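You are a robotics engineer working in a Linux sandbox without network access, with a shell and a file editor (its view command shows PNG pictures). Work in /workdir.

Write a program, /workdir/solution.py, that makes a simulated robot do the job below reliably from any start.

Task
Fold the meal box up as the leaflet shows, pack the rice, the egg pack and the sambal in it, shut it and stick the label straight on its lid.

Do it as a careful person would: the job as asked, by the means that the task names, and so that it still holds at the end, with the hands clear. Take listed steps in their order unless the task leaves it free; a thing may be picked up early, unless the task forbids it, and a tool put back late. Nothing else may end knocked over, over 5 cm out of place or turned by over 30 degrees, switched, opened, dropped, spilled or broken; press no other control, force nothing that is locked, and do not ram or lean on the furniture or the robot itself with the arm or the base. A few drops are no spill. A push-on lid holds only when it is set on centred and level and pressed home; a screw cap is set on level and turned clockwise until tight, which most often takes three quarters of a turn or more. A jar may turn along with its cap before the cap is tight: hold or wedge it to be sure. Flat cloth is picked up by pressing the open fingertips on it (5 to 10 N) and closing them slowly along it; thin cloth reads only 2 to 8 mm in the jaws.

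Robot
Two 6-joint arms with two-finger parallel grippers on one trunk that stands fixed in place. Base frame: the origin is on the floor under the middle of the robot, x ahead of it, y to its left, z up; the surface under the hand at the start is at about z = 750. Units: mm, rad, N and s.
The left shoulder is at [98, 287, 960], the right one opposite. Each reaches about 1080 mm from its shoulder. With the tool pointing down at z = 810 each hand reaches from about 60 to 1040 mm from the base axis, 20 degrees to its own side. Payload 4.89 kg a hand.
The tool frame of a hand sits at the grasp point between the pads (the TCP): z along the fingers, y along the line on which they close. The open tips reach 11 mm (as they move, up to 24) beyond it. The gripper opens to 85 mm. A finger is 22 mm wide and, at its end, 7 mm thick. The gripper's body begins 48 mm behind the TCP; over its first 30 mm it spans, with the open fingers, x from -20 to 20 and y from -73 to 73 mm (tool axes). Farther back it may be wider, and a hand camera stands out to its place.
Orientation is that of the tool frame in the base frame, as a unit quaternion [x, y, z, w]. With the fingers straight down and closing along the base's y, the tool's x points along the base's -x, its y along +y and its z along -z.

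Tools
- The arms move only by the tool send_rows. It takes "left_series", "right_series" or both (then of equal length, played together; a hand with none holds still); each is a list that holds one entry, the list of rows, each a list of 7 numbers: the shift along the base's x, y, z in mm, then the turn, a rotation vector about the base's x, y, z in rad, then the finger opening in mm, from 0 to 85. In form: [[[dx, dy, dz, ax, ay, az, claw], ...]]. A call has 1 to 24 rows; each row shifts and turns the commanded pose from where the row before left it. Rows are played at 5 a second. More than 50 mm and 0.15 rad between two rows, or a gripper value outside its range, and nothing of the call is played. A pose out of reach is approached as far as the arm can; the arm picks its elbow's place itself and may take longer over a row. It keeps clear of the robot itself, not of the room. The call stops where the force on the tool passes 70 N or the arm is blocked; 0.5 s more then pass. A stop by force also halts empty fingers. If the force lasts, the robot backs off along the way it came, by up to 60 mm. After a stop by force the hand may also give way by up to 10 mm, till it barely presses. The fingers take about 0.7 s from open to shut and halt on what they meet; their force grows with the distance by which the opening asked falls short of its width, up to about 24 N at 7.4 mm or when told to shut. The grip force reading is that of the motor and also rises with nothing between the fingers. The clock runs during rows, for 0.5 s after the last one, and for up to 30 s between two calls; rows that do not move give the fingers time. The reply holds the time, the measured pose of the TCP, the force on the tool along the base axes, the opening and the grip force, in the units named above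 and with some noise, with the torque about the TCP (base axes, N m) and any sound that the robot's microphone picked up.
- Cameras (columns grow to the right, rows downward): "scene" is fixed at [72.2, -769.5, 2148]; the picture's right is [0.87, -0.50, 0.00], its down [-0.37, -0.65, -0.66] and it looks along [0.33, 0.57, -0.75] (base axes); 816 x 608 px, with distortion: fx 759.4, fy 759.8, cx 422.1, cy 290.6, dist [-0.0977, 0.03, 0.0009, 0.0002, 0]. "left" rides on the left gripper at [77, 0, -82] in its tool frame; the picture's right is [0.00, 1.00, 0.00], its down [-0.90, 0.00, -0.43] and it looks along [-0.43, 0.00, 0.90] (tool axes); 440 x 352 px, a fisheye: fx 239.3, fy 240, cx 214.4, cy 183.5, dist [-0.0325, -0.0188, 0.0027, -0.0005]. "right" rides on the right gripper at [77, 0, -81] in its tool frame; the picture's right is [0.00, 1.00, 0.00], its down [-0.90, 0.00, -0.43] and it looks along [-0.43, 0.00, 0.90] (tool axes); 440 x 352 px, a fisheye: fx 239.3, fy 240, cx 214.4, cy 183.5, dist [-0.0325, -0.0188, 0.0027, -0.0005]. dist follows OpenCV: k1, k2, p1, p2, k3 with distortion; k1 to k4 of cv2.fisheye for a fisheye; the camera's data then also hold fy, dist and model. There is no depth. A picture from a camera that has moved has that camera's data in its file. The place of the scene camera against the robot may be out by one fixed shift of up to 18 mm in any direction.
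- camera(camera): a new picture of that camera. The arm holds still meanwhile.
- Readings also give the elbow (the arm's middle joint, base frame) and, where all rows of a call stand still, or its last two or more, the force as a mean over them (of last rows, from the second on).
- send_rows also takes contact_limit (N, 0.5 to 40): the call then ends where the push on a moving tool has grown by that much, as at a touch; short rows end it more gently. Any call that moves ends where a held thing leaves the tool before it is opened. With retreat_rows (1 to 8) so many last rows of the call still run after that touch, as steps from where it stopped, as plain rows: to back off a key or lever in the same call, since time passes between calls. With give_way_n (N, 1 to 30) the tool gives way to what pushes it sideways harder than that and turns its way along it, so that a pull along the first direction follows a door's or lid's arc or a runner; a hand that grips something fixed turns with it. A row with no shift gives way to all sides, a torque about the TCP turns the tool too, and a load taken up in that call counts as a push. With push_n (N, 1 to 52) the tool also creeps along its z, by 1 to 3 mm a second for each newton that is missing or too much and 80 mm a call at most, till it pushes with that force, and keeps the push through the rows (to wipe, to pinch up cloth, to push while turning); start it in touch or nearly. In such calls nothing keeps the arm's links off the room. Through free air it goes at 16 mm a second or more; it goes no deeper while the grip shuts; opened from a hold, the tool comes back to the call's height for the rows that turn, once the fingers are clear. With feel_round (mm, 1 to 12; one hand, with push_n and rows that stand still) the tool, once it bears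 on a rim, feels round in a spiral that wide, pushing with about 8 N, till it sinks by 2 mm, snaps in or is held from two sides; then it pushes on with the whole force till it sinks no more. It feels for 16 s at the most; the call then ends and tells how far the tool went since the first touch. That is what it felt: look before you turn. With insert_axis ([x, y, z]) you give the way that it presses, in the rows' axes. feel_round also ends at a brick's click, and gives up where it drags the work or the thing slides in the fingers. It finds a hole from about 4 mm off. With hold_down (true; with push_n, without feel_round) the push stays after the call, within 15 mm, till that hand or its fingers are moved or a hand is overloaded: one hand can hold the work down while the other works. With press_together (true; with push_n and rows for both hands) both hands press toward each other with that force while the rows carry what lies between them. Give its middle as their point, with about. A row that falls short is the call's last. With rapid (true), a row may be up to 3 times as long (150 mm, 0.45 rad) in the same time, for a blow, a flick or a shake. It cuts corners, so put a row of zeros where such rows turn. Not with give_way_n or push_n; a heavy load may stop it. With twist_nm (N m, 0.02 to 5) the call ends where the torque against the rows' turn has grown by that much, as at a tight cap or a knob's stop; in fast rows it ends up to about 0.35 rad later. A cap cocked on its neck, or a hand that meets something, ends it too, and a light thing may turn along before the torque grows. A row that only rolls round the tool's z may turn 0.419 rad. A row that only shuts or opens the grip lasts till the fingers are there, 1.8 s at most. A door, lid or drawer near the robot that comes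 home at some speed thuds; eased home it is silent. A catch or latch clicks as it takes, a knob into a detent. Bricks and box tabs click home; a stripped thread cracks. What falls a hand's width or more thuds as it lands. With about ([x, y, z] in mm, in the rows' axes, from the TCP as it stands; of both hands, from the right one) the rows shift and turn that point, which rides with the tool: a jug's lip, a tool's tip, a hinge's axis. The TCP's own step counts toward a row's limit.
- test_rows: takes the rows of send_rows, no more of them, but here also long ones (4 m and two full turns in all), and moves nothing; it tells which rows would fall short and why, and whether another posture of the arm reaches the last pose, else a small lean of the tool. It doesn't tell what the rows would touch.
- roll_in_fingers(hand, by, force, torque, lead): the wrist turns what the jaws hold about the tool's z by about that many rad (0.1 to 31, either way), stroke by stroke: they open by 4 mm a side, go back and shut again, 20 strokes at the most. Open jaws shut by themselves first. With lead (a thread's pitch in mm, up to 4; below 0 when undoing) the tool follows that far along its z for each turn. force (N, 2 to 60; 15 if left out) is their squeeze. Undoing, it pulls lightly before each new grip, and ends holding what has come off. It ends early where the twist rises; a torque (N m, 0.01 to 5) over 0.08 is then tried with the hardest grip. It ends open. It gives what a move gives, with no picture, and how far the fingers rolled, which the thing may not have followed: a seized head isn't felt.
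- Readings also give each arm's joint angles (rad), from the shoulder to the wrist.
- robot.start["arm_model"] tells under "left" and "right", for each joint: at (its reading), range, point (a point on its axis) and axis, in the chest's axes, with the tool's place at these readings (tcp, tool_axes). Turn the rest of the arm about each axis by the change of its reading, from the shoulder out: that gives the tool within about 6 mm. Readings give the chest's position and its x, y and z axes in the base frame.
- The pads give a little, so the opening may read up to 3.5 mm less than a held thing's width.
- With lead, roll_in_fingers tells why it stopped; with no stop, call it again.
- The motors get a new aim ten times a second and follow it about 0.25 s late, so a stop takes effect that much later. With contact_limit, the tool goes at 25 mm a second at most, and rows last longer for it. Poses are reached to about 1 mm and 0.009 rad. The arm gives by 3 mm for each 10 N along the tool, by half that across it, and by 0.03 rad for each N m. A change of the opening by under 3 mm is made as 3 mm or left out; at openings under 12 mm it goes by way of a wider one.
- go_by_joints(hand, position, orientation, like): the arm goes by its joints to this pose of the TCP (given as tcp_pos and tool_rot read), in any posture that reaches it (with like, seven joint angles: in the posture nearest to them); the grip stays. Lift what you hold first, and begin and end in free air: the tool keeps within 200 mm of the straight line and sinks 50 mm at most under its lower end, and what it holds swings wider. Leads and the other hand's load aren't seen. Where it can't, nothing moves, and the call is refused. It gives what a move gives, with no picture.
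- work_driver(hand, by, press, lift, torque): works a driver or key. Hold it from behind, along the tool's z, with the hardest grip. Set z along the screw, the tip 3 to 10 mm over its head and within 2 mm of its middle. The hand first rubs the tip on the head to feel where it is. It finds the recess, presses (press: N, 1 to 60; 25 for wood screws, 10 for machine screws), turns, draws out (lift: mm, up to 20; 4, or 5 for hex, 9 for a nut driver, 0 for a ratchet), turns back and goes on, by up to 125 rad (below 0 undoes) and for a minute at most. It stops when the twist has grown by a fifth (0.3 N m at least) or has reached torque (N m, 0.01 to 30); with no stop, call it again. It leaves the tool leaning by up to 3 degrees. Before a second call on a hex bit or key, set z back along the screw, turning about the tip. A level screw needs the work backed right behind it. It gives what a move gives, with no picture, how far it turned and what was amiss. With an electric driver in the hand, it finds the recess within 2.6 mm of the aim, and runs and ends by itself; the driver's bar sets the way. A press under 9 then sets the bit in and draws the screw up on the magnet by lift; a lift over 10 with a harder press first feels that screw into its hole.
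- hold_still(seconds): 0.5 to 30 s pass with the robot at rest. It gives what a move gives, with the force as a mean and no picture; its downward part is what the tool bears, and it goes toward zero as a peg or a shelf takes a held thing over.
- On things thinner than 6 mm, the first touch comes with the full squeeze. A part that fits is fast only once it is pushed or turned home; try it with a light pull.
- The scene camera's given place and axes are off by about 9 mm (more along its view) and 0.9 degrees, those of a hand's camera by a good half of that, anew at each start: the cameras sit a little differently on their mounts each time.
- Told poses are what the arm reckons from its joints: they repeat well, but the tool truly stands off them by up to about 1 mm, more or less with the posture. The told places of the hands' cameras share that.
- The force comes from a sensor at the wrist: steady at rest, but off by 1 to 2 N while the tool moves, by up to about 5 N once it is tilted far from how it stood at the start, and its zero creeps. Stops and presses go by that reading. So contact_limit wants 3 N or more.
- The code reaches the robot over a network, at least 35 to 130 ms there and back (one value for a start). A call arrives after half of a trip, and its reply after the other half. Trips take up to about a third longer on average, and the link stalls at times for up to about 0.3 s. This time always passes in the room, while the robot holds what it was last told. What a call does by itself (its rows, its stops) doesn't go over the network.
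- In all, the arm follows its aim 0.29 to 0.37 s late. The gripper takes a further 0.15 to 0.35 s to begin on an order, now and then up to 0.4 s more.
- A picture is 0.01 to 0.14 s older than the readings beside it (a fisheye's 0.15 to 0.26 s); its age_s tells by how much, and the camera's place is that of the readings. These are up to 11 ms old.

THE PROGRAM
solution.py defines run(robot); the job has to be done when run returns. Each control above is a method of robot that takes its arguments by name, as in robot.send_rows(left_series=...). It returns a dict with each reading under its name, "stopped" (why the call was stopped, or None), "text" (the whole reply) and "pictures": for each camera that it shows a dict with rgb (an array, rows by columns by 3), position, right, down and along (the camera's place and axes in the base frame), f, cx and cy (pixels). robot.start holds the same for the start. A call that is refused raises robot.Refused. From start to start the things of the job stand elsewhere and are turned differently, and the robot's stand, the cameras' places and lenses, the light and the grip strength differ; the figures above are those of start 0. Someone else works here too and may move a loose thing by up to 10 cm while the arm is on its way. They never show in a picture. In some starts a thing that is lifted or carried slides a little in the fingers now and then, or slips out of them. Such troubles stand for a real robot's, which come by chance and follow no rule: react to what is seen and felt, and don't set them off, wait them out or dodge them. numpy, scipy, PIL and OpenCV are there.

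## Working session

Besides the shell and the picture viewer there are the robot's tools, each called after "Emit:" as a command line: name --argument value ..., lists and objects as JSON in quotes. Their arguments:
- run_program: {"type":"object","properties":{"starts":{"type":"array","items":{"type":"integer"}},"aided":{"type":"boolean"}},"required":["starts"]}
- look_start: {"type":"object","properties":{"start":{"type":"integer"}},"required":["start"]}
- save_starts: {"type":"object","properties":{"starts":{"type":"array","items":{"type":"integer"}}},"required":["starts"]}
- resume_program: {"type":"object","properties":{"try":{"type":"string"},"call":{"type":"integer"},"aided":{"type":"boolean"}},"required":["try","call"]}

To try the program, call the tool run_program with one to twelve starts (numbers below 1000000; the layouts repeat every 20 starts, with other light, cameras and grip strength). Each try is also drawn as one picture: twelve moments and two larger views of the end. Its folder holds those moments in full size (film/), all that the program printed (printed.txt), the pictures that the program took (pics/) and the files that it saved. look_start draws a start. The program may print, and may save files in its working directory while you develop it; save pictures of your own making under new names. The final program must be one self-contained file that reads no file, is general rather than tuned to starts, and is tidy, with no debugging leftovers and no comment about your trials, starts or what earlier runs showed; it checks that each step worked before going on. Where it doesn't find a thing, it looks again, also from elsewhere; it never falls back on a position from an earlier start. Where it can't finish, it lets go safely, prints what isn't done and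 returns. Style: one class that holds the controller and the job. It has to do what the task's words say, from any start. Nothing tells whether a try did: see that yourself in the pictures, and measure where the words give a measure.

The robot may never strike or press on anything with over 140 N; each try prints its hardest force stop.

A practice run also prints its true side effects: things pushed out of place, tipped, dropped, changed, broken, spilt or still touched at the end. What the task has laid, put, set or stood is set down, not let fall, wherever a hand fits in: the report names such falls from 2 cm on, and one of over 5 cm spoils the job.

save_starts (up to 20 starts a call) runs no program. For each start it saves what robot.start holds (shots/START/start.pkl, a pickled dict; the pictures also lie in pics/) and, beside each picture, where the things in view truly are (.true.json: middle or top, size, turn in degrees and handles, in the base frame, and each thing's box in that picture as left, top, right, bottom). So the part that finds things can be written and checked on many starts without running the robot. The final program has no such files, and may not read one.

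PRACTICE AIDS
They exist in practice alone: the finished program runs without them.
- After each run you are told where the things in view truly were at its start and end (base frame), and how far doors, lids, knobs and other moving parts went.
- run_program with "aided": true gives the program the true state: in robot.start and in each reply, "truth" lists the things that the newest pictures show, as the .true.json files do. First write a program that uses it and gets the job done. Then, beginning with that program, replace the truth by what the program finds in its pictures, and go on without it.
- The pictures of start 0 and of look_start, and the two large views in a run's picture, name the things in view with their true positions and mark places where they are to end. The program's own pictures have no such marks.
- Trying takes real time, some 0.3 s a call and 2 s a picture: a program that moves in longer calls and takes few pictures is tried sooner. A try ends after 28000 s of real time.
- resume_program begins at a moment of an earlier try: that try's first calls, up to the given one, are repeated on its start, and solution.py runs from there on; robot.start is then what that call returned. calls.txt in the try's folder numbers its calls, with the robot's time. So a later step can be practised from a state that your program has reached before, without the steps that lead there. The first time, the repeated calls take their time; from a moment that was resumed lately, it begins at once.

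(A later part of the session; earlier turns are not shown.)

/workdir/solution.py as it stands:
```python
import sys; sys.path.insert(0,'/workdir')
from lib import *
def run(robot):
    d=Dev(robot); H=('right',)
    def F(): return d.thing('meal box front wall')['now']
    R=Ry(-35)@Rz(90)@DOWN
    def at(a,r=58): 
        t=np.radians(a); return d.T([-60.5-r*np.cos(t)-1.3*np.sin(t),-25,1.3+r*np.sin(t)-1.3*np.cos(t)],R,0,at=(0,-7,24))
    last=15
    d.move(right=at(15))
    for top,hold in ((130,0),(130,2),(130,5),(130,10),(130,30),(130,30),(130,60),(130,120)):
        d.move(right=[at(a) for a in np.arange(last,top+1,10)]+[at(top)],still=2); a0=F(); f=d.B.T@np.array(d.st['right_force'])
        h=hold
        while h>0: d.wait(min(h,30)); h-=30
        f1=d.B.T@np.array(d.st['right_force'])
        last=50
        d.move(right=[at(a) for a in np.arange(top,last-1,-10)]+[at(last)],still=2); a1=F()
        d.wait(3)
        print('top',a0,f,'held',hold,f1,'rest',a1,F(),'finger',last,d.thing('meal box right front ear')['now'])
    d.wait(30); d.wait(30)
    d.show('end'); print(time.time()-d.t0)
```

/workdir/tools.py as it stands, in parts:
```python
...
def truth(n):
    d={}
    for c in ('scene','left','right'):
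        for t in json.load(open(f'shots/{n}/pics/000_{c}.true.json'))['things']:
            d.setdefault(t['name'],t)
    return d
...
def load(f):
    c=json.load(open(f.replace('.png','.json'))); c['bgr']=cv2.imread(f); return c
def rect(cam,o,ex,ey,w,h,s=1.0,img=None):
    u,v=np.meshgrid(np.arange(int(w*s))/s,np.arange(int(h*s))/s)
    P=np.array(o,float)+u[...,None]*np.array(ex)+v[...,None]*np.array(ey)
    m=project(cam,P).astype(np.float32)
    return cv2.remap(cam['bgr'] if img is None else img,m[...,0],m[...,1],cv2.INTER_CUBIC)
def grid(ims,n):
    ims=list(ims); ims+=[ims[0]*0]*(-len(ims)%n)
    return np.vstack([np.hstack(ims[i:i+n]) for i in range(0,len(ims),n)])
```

Emit:
resume_program --try "014_start0" --call 16 --aided true

```text
start 0: the program ran to its end; ended at 437 s after 38 calls; force stops 0; side effects: meal is still touched; picture: runs/016_start0/film.png
truly, at the start (base frame, mm): meal box middle [505.0, 119.0, 751.0], turned -92.0 degrees; rice middle [712.0, 333.0, 768.0], turned 15.0 degrees; meal box inside top [509.0, 119.0, 753.0], turned -92.0 degrees; egg pack middle [690.0, 415.0, 768.0], turned 15.0 degrees; sambal middle [670.0, 493.0, 767.0], turned 15.0 degrees; label middle [673.0, -202.0, 825.0], turned -94.0 degrees; meal box right back ear middle [596.0, -6.0, 751.0], turned to 0.0 degrees (shut 90.0, open 0.0); meal box right outer wall middle [500.0, -16.0, 751.0], turned to -0.0 degrees (shut 90.0, open 0.0); meal box right wall top middle [499.0, -56.0, 751.0], turned to 0.0 degrees (shut 90.0, open 0.0); meal box right inner wall middle [498.0, -95.0, 751.0], turned to 0.0 degrees (shut 90.0, open 0.0); meal board middle [689.0, 420.0, 765.0], turned 15.0 degrees; meal box right lid wing middle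 [693.0, -2.0, 751.0], turned to 0.0 degrees (shut 90.0, open 0.0); meal box left inner wall middle [512.0, 333.0, 751.0], turned to 0.0 degrees (shut 90.0, open 0.0); meal box back wall middle [602.0, 116.0, 751.0], turned to -0.0 degrees (shut 90.0, open 0.0); meal box right front ear middle [405.0, 0.0, 751.0], turned to -0.0 degrees (shut 90.0, open 0.0); meal box left wall top middle [511.0, 294.0, 751.0], turned to 0.0 degrees (shut 90.0, open 0.0)
truly, at the end (base frame, mm): meal box middle [510.0, 118.0, 751.0], turned -92.0 degrees; rice middle [712.0, 333.0, 768.0], turned 15.0 degrees; meal box inside top [514.0, 118.0, 753.0], turned -92.0 degrees; egg pack middle [690.0, 415.0, 768.0], turned 15.0 degrees; sambal middle [670.0, 493.0, 767.0], turned 15.0 degrees; label middle [673.0, -202.0, 825.0], turned -94.0 degrees; meal box front wall middle [441.0, 120.0, 787.0], turned to 76.2 degrees (shut 90.0, open 0.0); meal box back wall middle [607.0, 116.0, 751.0], turned to 0.0 degrees (shut 90.0, open 0.0); meal box right front ear middle [438.0, -2.0, 786.0], turned to 0.1 degrees (shut 90.0, open 0.0); meal box right back ear middle [603.0, -6.0, 752.0], turned to 0.1 degrees (shut 90.0, open 0.0); meal box right outer wall middle [507.0, -17.0, 752.0], turned to 0.1 degrees (shut 90.0, open 0.0); meal box left back ear middle [609.0, 238.0, 752.0], turned to 0.1 degrees (shut 90.0, open 0.0); meal box left outer wall middle [514.0, 253.0, 752.0], turned to 0.1 degrees (shut 90.0, open 0.0); meal box left front ear middle [445.0, 242.0, 786.0], turned to 0.0 degrees (shut 90.0, open 0.0); meal box lid middle [703.0, 113.0, 752.0], turned to -0.0 degrees (shut 90.0, open 0.0); meal box right wall top middle [505.0, -56.0, 752.0], turned to -0.1 degrees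 (shut 90.0, open 0.0)
truly, parts that move: meal box right back ear turns from 90 (shut) to 0 (open) degrees: 0 at the start, 0 to 0.2 on the way, 0.1 at the end; meal box right outer wall turns from 90 (shut) to 0 (open) degrees: -0 at the start, -0 to 0.1 on the way, 0.1 at the end; meal box right wall top turns from 90 (shut) to 0 (open) degrees: 0 at the start, -0.1 to 0 on the way, -0.1 at the end; meal box right inner wall turns from 90 (shut) to 0 (open) degrees: 0 at the start, 0 to 0 on the way, 0 at the end; meal box right lid wing turns from 90 (shut) to 0 (open) degrees: 0 at the start, 0 to 0 on the way, 0 at the end; meal box left inner wall turns from 90 (shut) to 0 (open) degrees: 0 at the start, 0 to 0 on the way, 0 at the end; meal box back wall turns from 90 (shut) to 0 (open) degrees: -0 at the start, -0 to -0 on the way, 0 at the end; meal box right front ear turns from 90 (shut) to 0 (open) degrees: -0 at the start, -0 to 0.1 on the way, 0.1 at the end
top 128.2 [-2.4 -0.8  1.3] held 0 [-2.4 -0.8  1.3] rest 66.0 66.0 finger 50 0.1
top 128.2 [-2.7  1.5  0.3] held 2 [-2.5  1.5  0.1] rest 73.3 73.3 finger 50 0.1
top 128.5 [-2.8  1.7  0. ] held 5 [-2.5  1.1  0.2] rest 75.8 75.8 finger 50 0.1
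top 128.7 [-3.6  1.8  0.2] held 10 [-2.8  1.  -0.6] rest 76.2 76.2 finger 50 0.1
top 128.5 [-2.2  1.6  0.5] held 30 [-2.2  1.   0.4] rest 76.2 76.2 finger 50 0.1
top 128.2 [-2.7  1.6  0.8] held 30 [-2.7  0.6  0.2] rest 76.2 76.2 finger 50 0.1
top 128.8 [-3.   1.8 -0.3] held 60 [-2.2  1.  -0.6] rest 76.2 76.2 finger 50 0.1
top 128.3 [-1.9  1.7  0.4] held 120 [-2.1  0.3 -0.1] rest 76.2 76.2 finger 50 0.1
end #39 t=436.8 | l [ 31.2 -20.6   3.8] F[-0.2 -0.7 30.8] w0.0 | r [-104.2  -24.7   41.6] F[-0.6  0.1 -1.5] w0.0 | F=76 box[-1. -1.  1.] yaw0 tilt0 
877.6933889389038
```

```bash
cd /workdir; for r in runs/*; do echo $r $(stat -c %y $r/solution.py | cut -c12-19) $(stat -c %y $r/printed.txt | cut -c12-19) $(stat -c %y $r/film.png | cut -c12-19) $(tail -1 $r/calls.txt); done
```

```text
runs/002_start0 10:06:42 10:07:15 00:00:00 31 29.7 s camera
runs/003_start0 10:08:32 10:08:32 00:00:00 58 55.9 s camera
runs/004_start0 10:12:19 10:14:02 00:00:00 34 46.9 s camera
runs/005_start0 10:15:23 10:16:09 00:00:00 18 36.2 s send_rows
runs/006_start0 10:17:38 10:19:48 00:00:00 45 81.8 s send_rows
runs/007_start0 10:20:45 10:23:19 00:00:00 59 112.8 s hold_still
runs/008_start0 10:24:59 10:26:41 00:00:00 27 52.5 s hold_still
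runs/009_start0 10:27:48 10:29:23 00:00:00 26 52.2 s hold_still
runs/010_start0 10:32:05 10:35:08 00:00:00 37 97.4 s hold_still
runs/011_start0 10:36:36 10:38:44 00:00:00 28 87.3 s hold_still
runs/012_start0 10:40:09 10:40:51 00:00:00 11 22.7 s send_rows
runs/013_start0 10:42:08 10:42:56 00:00:00 11 20.1 s send_rows
runs/014_start0 10:44:20 10:48:06 00:00:00 27 87.4 s hold_still
runs/015_start0 10:49:16 10:56:59 00:00:00 46 208.4 s hold_still
runs/016_start0 10:58:27 11:13:14 00:00:00 54 436.8 s hold_still
```

```bash
cd /workdir; python3 -c "
from tools import *
ims=[]
for n in range(20):
    t=truth(n); b=t['meal box']; a=np.radians(b['yaw']+90)
    eu=np.array([np.cos(a),np.sin(a),0]); ev=np.array([-np.sin(a),np.cos(a),0]); o=np.array(b['centre'])
    c=load(f'shots/{n}/pics/000_scene.png'); s=0.42
    im=rect(c,o+520*eu+560*ev,-ev,-eu,1120,800,s)
    def px(P): d=np.array([P[0],P[1],0])-o; return int((560-d@ev)*s),int((520-d@eu)*s)
    l=t['label']; la=np.radians(l['yaw']); lx=np.array([np.cos(la),np.sin(la)]); ly=np.array([-np.sin(la),np.cos(la)])
    lc=np.array(l['centre'][:2]); fc=lc+37*ly
    for cc,w,h in ((lc,50,46),(fc,60,59)):
        cv2.polylines(im,[np.array([px(cc+i*w*lx+j*h*ly) for i,j in ((1,1),(1,-1),(-1,-1),(-1,1))])],True,(0,255,255))
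    cv2.line(im,px([300,-420]),px([300,420]),(255,0,255))
    cv2.putText(im,f'{n} yaw{b[\"yaw\"]+90:.0f}',(5,20),0,0.6,(0,255,255),2)
    ims.append(im)
cv2.imwrite('v/a.png',grid(ims,4))
"
```

```text
(no output)
```

View /workdir/v/a.png

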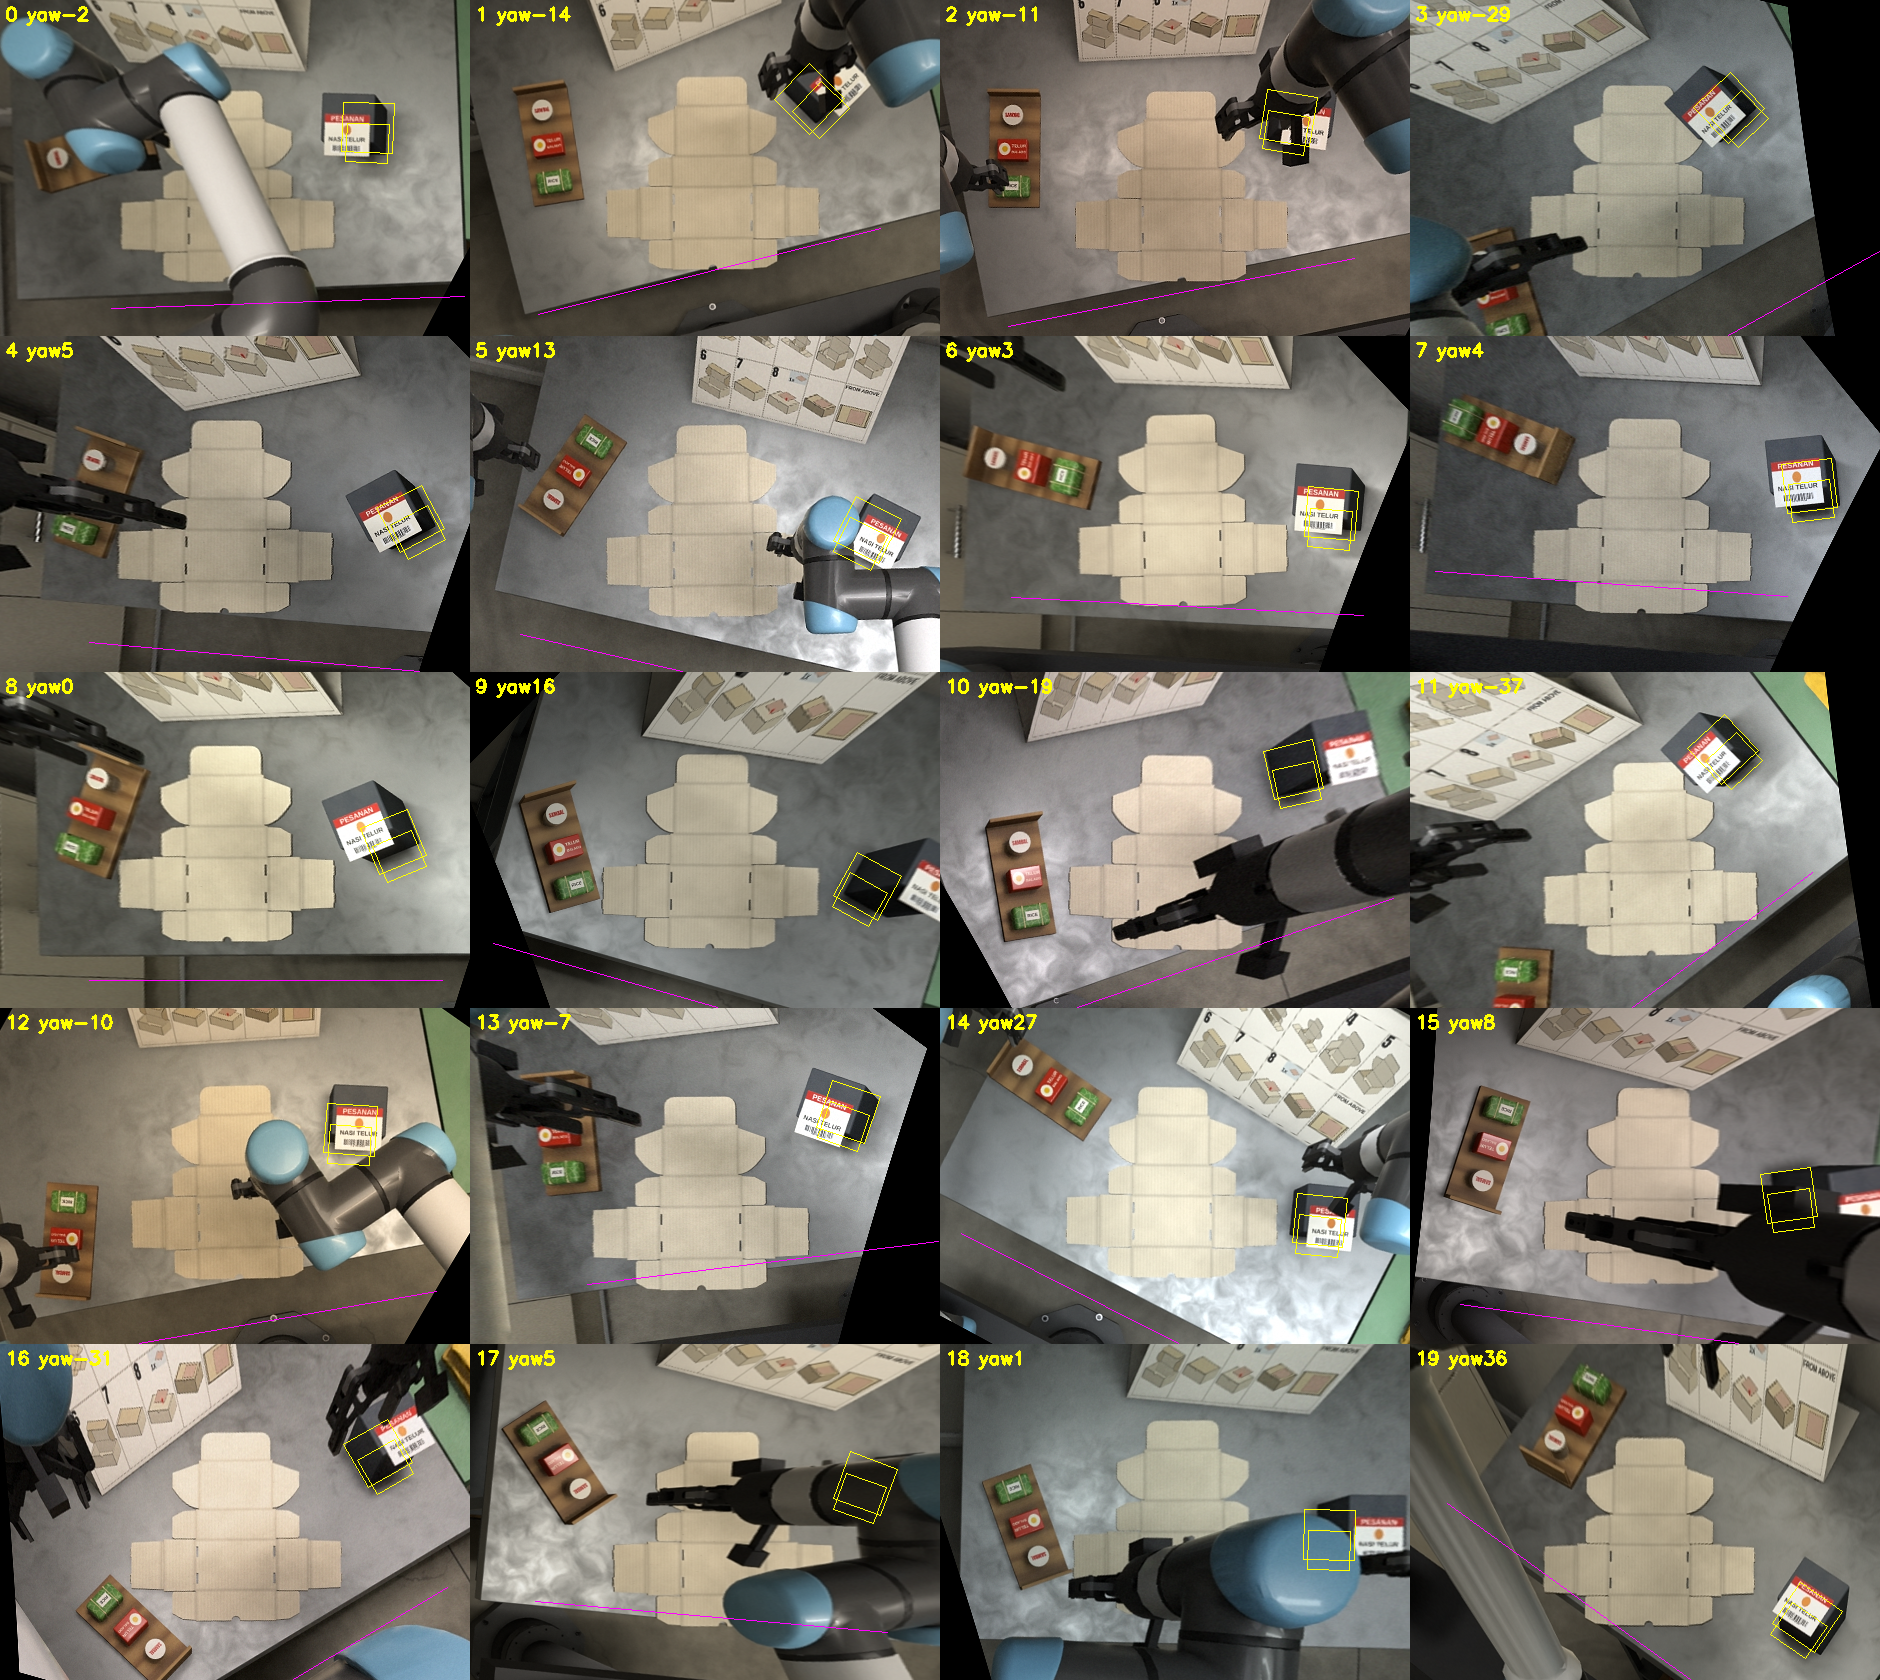

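```bash
cd /workdir && ls -la && cat lib.py && cat tools.py && cat solution.py && ls runs
```

```text
total 48
drwxr-xr-x  8 agent agent 4096 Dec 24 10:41 .
drwxr-xr-x 22 root  root  4096 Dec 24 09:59 ..
drwxr-xr-x  2 agent agent 4096 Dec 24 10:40 __pycache__
-rw-r--r--  1 agent agent 4866 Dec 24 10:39 lib.py
drwxr-xr-x  2 agent agent 4096 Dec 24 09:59 pics
drwxr-xr-x 17 agent agent 4096 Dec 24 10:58 runs
drwxr-xr-x 22 agent agent 4096 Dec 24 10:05 shots
-rw-r--r--  1 agent agent 1007 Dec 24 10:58 solution.py
drwxr-xr-x  3 agent agent 4096 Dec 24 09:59 start0
-rw-r--r--  1 agent agent 1418 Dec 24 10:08 tools.py
drwxr-xr-x  2 agent agent 4096 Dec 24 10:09 v
import numpy as np, time, cv2
from scipy.spatial.transform import Rotation as Rot, Slerp
np.set_printoptions(precision=1,suppress=True,linewidth=200)
DOWN=Rot.from_quat([0,1,0,0]).as_matrix()
def Rz(a): return Rot.from_euler('z',a,degrees=True).as_matrix()
def Ry(a): return Rot.from_euler('y',a,degrees=True).as_matrix()
def Rx(a): return Rot.from_euler('x',a,degrees=True).as_matrix()
def unit(v): v=np.array(v,float); return v/np.linalg.norm(v)
SH={'meal box front wall':'F','meal box back wall':'B','meal box lid':'lid','meal box tuck flap':'tuck'}
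for s in ('left','right'):
    for k,n in (('front ear','fe'),('back ear','be'),('outer wall','out'),('wall top','top'),('inner wall','in'),('lid wing','wing')):
        SH[f'meal box {s} {k}']=s[0].upper()+n
class Dev:
    def __init__(s,r):
        s.r=r; s.st=r.start; s.cmd={}; s.g={}; s.t0=time.time()
        for h in ('left','right'):
            s.sync(h); s.g[h]=float(np.clip(s.st[h+'_gripper_width'],0,85))
        s.box()
    def sync(s,h): s.cmd[h]=s.pose(h)
    def pose(s,h): return np.array(s.st[h+'_tcp_pos'],float),Rot.from_quat(s.st[h+'_tool_rot']).as_matrix()
    def thing(s,n):
        for t in s.st.get('truth',[]):
            if t['name']==n: return t
    def box(s):
        b=s.thing('meal box')
        if b: s.o=np.array([b['centre'][0],b['centre'][1],750.]); s.B=Rz(b['yaw']+90)
    def P(s,u,v=None,z=None): return s.o+s.B@np.array(u if v is None else [u,v,z],float)
    def tip(s,h,L=24):
        p,R=s.pose(h); return s.B.T@(p+R[:,2]*L-s.o)
    def T(s,p,R,g=None,at=(0,0,24)):
        """pose with tool point `at` on box point p, orientation R in the box frame"""
        R=s.B@R; return (s.P(p)-R@np.array(at,float),R,g)
    def rows(s,h,way,step,turn):
        p0,R0=s.cmd[h]; g=s.g[h]; segs=[]
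        for p,R,gg in way:
            d=p-p0; w=Rot.from_matrix(R@R0.T).as_rotvec(); g=g if gg is None else gg
            segs.append((d,w,g,int(max(1,np.ceil(np.linalg.norm(d)/step),np.ceil(np.linalg.norm(w)/turn)))))
            p0,R0=p,R
        return segs
    def move(s,step=45,turn=0.14,still=0,left=None,right=None,**kw):
        ways={h:(w if isinstance(w,list) else [w]) for h,w in (('left',left),('right',right)) if w is not None}
        segs={h:s.rows(h,w,step,turn) for h,w in ways.items()}
        if len(segs)==2 and len(segs['left'])==len(segs['right']):
            ns=[max(a[3],b[3]) for a,b in zip(segs['left'],segs['right'])]
            segs={h:[x[:3]+(n,) for x,n in zip(v,ns)] for h,v in segs.items()}
        rows={h:[[float(x) for x in list(d/n)+list(w/n)+[g]] for d,w,g,n in v for _ in range(n)] for h,v in segs.items()}
        N=max(len(r) for r in rows.values())+still
        for h,r in rows.items(): r+=[[0]*6+[r[-1][6]]]*(N-len(r))
        for i in range(0,N,24):
            s.st=s.r.send_rows(**{h+'_series':[r[i:i+24]] for h,r in rows.items()},**kw)
            if s.st['stopped']:
                if 'contact_limit' not in kw: print('   stopped:',s.st['stopped'])
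                break
        for h,w in ways.items():
            s.g[h]=rows[h][-1][6]
            if s.st['stopped'] or 'push_n' in kw or 'give_way_n' in kw: s.sync(h)
            else:
                s.cmd[h]=w[-1][:2]
                e=np.linalg.norm(s.pose(h)[0]-w[-1][0])
                if e>8: print('   off by',h,s.pose(h)[0]-w[-1][0],[l for l in s.st['text'].split('\n') if not l.startswith(('left','right','chest','clock'))])
        return s.st['stopped']
    def rel(s,h,d,g=None):
        p,R=s.cmd[h]; return (p+s.B@np.array(d,float),R,g)
    def press(s,h,n,rows=4,**kw):
        s.st=s.r.send_rows(**{h+'_series':[[[0]*6+[s.g[h]]]*rows]},push_n=n,**kw); s.sync(h)
    def free(s,h,d):
        s.move(**{h:s.rel(h,d)},still=2); s.sync(h)
    def land(s,h,p,R,n,g=0,at=(0,0,24),**kw):
        s.move(**{h:s.T([p[0],p[1],p[2]+7],R,g,at)})
        s.move(**{h:s.T([p[0],p[1],p[2]-8],R,g,at)},contact_limit=3,step=1.5)
        s.press(h,n,rows=7,insert_axis=[0,0,-1],**kw)
    def pic(s,c='scene'):
        r=s.r.camera(camera=c); s.st=dict(s.st)
        if 'truth' in r: s.st['truth']=r['truth']
        return r['pictures'][c]
    def wait(s,t): s.st=s.r.hold_still(seconds=t)
    def show(s,tag,hs=('left','right')):
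        o=f'{tag} #{s.r._n} t={s.st["clock"]}'
        for h in hs: o+=f' | {h[0]} {s.tip(h)} F{s.B.T@np.array(s.st[h+"_force"])} w{s.st[h+"_gripper_width"]}'
        a=' '.join(f"{SH[t['name']]}={t['now']:.0f}" for t in s.st.get('truth',[]) if t['name'] in SH and abs(t['now'])>0.5)
        b=s.thing('meal box')
        if b:
            d=s.B.T@(np.array(b['centre'])-s.o); a+=f" box{d} yaw{b['yaw']+90-np.degrees(np.arctan2(s.B[1,0],s.B[0,0])):.0f} tilt{b['tilt']}"
        x=[l for l in s.st['text'].split('\n') if not l.startswith(('left','right','chest','clock','stopped','stops so')) and l.strip()]
        print(o,'|',a,x if x else '')
import json,pickle,numpy as np,cv2
def truth(n):
    d={}
    for c in ('scene','left','right'):
        for t in json.load(open(f'shots/{n}/pics/000_{c}.true.json'))['things']:
            d.setdefault(t['name'],t)
    return d
def start(n): return pickle.load(open(f'shots/{n}/start.pkl','rb'))
def project(cam,P):
    P=np.asarray(P,float); d=P-np.array(cam['position'])
    x=d@np.array(cam['right']); y=d@np.array(cam['down']); z=d@np.array(cam['along'])
    k=cam['dist']
    if cam['model']=='fisheye':
        r=np.hypot(x,y)+1e-9; t=np.arctan2(r,z)
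        td=t*(1+k[0]*t**2+k[1]*t**4+k[2]*t**6+k[3]*t**8)
        u=td*x/r; v=td*y/r
    else:
        a=x/z;b=y/z;r2=a*a+b*b
        g=1+k[0]*r2+k[1]*r2**2+k[4]*r2**3
        u=a*g+2*k[2]*a*b+k[3]*(r2+2*a*a); v=b*g+k[2]*(r2+2*b*b)+2*k[3]*a*b
    return np.stack([cam['f']*u+cam['cx'],cam['fy']*v+cam['cy']],-1)
def load(f):
    c=json.load(open(f.replace('.png','.json'))); c['bgr']=cv2.imread(f); return c
def rect(cam,o,ex,ey,w,h,s=1.0,img=None):
    u,v=np.meshgrid(np.arange(int(w*s))/s,np.arange(int(h*s))/s)
    P=np.array(o,float)+u[...,None]*np.array(ex)+v[...,None]*np.array(ey)
    m=project(cam,P).astype(np.float32)
    return cv2.remap(cam['bgr'] if img is None else img,m[...,0],m[...,1],cv2.INTER_CUBIC)
def grid(ims,n):
    ims=list(ims); ims+=[ims[0]*0]*(-len(ims)%n)
    return np.vstack([np.hstack(ims[i:i+n]) for i in range(0,len(ims),n)])
import sys; sys.path.insert(0,'/workdir')
from lib import *
def run(robot):
    d=Dev(robot); H=('right',)
    def F(): return d.thing('meal box front wall')['now']
    R=Ry(-35)@Rz(90)@DOWN
    def at(a,r=58): 
        t=np.radians(a); return d.T([-60.5-r*np.cos(t)-1.3*np.sin(t),-25,1.3+r*np.sin(t)-1.3*np.cos(t)],R,0,at=(0,-7,24))
    last=15
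    d.move(right=at(15))
    for top,hold in ((130,0),(130,2),(130,5),(130,10),(130,30),(130,30),(130,60),(130,120)):
        d.move(right=[at(a) for a in np.arange(last,top+1,10)]+[at(top)],still=2); a0=F(); f=d.B.T@np.array(d.st['right_force'])
        h=hold
        while h>0: d.wait(min(h,30)); h-=30
        f1=d.B.T@np.array(d.st['right_force'])
        last=50
        d.move(right=[at(a) for a in np.arange(top,last-1,-10)]+[at(last)],still=2); a1=F()
        d.wait(3)
        print('top',a0,f,'held',hold,f1,'rest',a1,F(),'finger',last,d.thing('meal box right front ear')['now'])
    d.wait(30); d.wait(30)
    d.show('end'); print(time.time()-d.t0)
002_start0
003_start0
004_start0
005_start0
006_start0
007_start0
008_start0
009_start0
010_start0
011_start0
012_start0
013_start0
014_start0
015_start0
016_start0
```

View /workdir/start0/pics/000_scene.png

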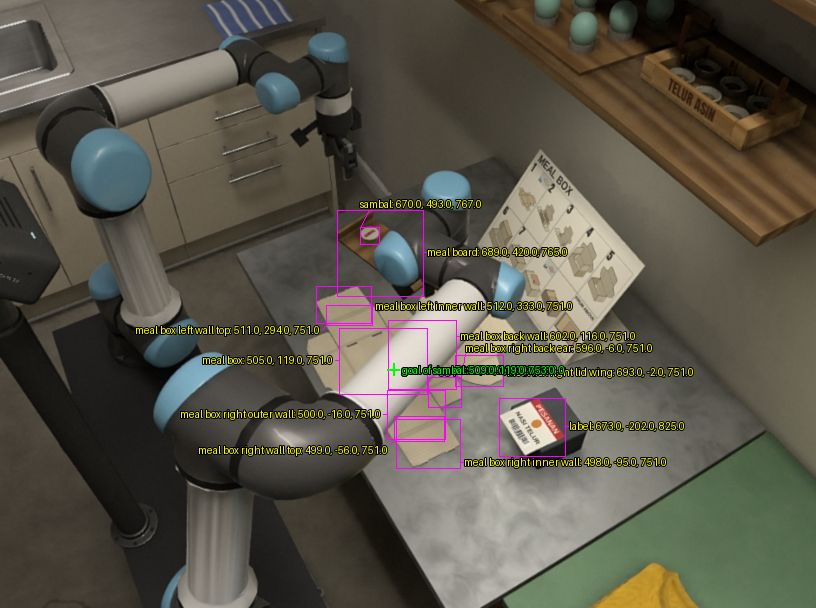

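```bash
cd /workdir && ls v runs/003_start0/pics | head -100; cat shots/0/pics/000_scene.true.json | head -c 6000
```

```text
runs/003_start0/pics:
000_left.json
000_left.png
000_right.json
000_right.png
000_scene.json
000_scene.png
006_right.json
006_right.png
009_right.json
009_right.png
013_right.json
013_right.png
016_right.json
016_right.png
019_right.json
019_right.png
023_right.json
023_right.png
026_right.json
026_right.png
030_right.json
030_right.png
033_right.json
033_right.png
036_right.json
036_right.png
041_right.json
041_right.png
045_right.json
045_right.png
048_right.json
048_right.png
051_right.json
051_right.png
055_right.json
055_right.png
060_right.json
060_right.png
065_right.json
065_right.png
067_scene.json
067_scene.png

v:
a.png
b.png
scenes0.png
scenes1.png
scenes2.png
scenes3.png
scenes4.png
{"time_s": 0.0, "things": [{"name": "meal box", "centre": [505.0, 119.0, 751.0], "size": [196.0, 121.0, 3.0], "yaw": -92.0, "tilt": 0, "foot_top_z": [750.0, 753.0], "box": [339, 328, 427, 394]}, {"name": "rice", "centre": [712.0, 333.0, 768.0], "size": [80.0, 50.0, 20.0], "yaw": 15.0, "tilt": 0, "foot_top_z": [758.0, 778.0]}, {"name": "meal box inside", "top": [509.0, 119.0, 753.0], "size": [152.0, 94.0], "yaw": -92.0}, {"name": "egg pack", "centre": [690.0, 415.0, 768.0], "size": [70.0, 48.0, 21.0], "yaw": 15.0, "tilt": 0, "foot_top_z": [758.0, 779.0]}, {"name": "sambal", "centre": [670.0, 493.0, 767.0], "size": [47.0, 47.0, 19.0], "yaw": 15.0, "tilt": 0, "foot_top_z": [758.0, 777.0], "box": [360, 227, 379, 244]}, {"name": "label", "centre": [673.0, -202.0, 825.0], "size": [100.0, 92.0, 0.0], "yaw": -94.0, "tilt": 0, "foot_top_z": [824.0, 826.0], "box": [499, 398, 565, 456]}, {"name": "meal box right back ear", "centre": [596.0, -6.0, 751.0], "handles":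 [[592.0, -28.0, 751.0]], "moves": "turns", "axis": [-1.0, 0.03, 0.0], "pivot": [599.0, 21.0, 751.0], "now": 0.0, "shut_open": [90.0, 0.0], "box": [428, 377, 461, 407]}, {"name": "meal box right outer wall", "centre": [500.0, -16.0, 751.0], "moves": "turns", "axis": [-1.0, 0.03, 0.0], "pivot": [502.0, 21.0, 751.0], "now": -0.0, "shut_open": [90.0, 0.0], "box": [387, 390, 445, 439]}, {"name": "meal box right wall top", "centre": [499.0, -56.0, 751.0], "moves": "turns", "axis": [-1.0, 0.03, 0.0], "pivot": [499.0, -52.0, 751.0], "now": 0.0, "shut_open": [90.0, 0.0], "box": [394, 416, 444, 441]}, {"name": "meal box right inner wall", "centre": [498.0, -95.0, 751.0], "handles": [[497.0, -123.0, 751.0]], "moves": "turns", "axis": [-1.0, 0.03, 0.0], "pivot": [499.0, -59.0, 751.0], "now": 0.0, "shut_open": [90.0, 0.0], "box": [396, 419, 460, 468]}, {"name": "meal board", "centre": [689.0, 420.0, 765.0], "size": [120.0, 270.0, 30.0], "yaw": 15.0, "tilt": 0, "foot_top_z": [750.0, 780.0], "box": [337, 210, 423, 296]}, {"name": "meal box right lid wing", "centre": [693.0, -2.0, 751.0], "handles": [[704.0, -31.0, 751.0]], "moves": "turns", "axis": [-1.0, 0.03, 0.0], "pivot": [693.0, 26.0, 751.0], "now": 0.0, "shut_open": [90.0, 0.0], "box": [455, 355, 503, 386]}, {"name": "meal box left inner wall", "centre": [512.0, 333.0, 751.0], "handles": [[513.0, 361.0, 751.0]], "moves": "turns", "axis": [1.0, -0.03, 0.0], "pivot": [511.0, 297.0, 751.0], "now": 0.0, "shut_open": [90.0, 0.0], "box": [316, 286, 371, 323]}, {"name": "meal box back wall", "centre": [602.0, 116.0, 751.0], "moves": "turns", "axis": [-0.03, -1.0, 0.0], "pivot": [565.0, 117.0, 751.0], "now": -0.0, "shut_open": [90.0, 0.0], "box": [388, 320, 456, 389]}, {"name": "meal box right front ear", "centre": [405.0, 0.0, 751.0],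 "handles": [[408.0, -21.0, 751.0]], "moves": "turns", "axis": [-1.0, 0.03, 0.0], "pivot": [404.0, 27.0, 751.0], "now": -0.0, "shut_open": [90.0, 0.0]}, {"name": "meal box left wall top", "centre": [511.0, 294.0, 751.0], "moves": "turns", "axis": [1.0, -0.03, 0.0], "pivot": [511.0, 290.0, 751.0], "now": 0.0, "shut_open": [90.0, 0.0], "box": [326, 305, 372, 325]}]}
```

View /workdir/runs/002_start0/pics/033_right.png

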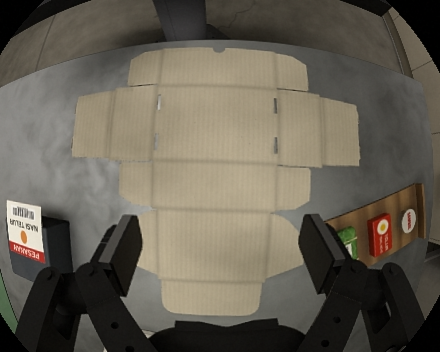

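```bash
cd /workdir && python3 -c "
from tools import *
ims=[cv2.imread(f'runs/003_start0/pics/{n:03d}_right.png')[::-1,::-1] for n in (6,9,13,16,19,23,26,30,33,36,60,65)]
cv2.imwrite('v/a.png',grid(ims,4))
"
```

```text
(no output)
```

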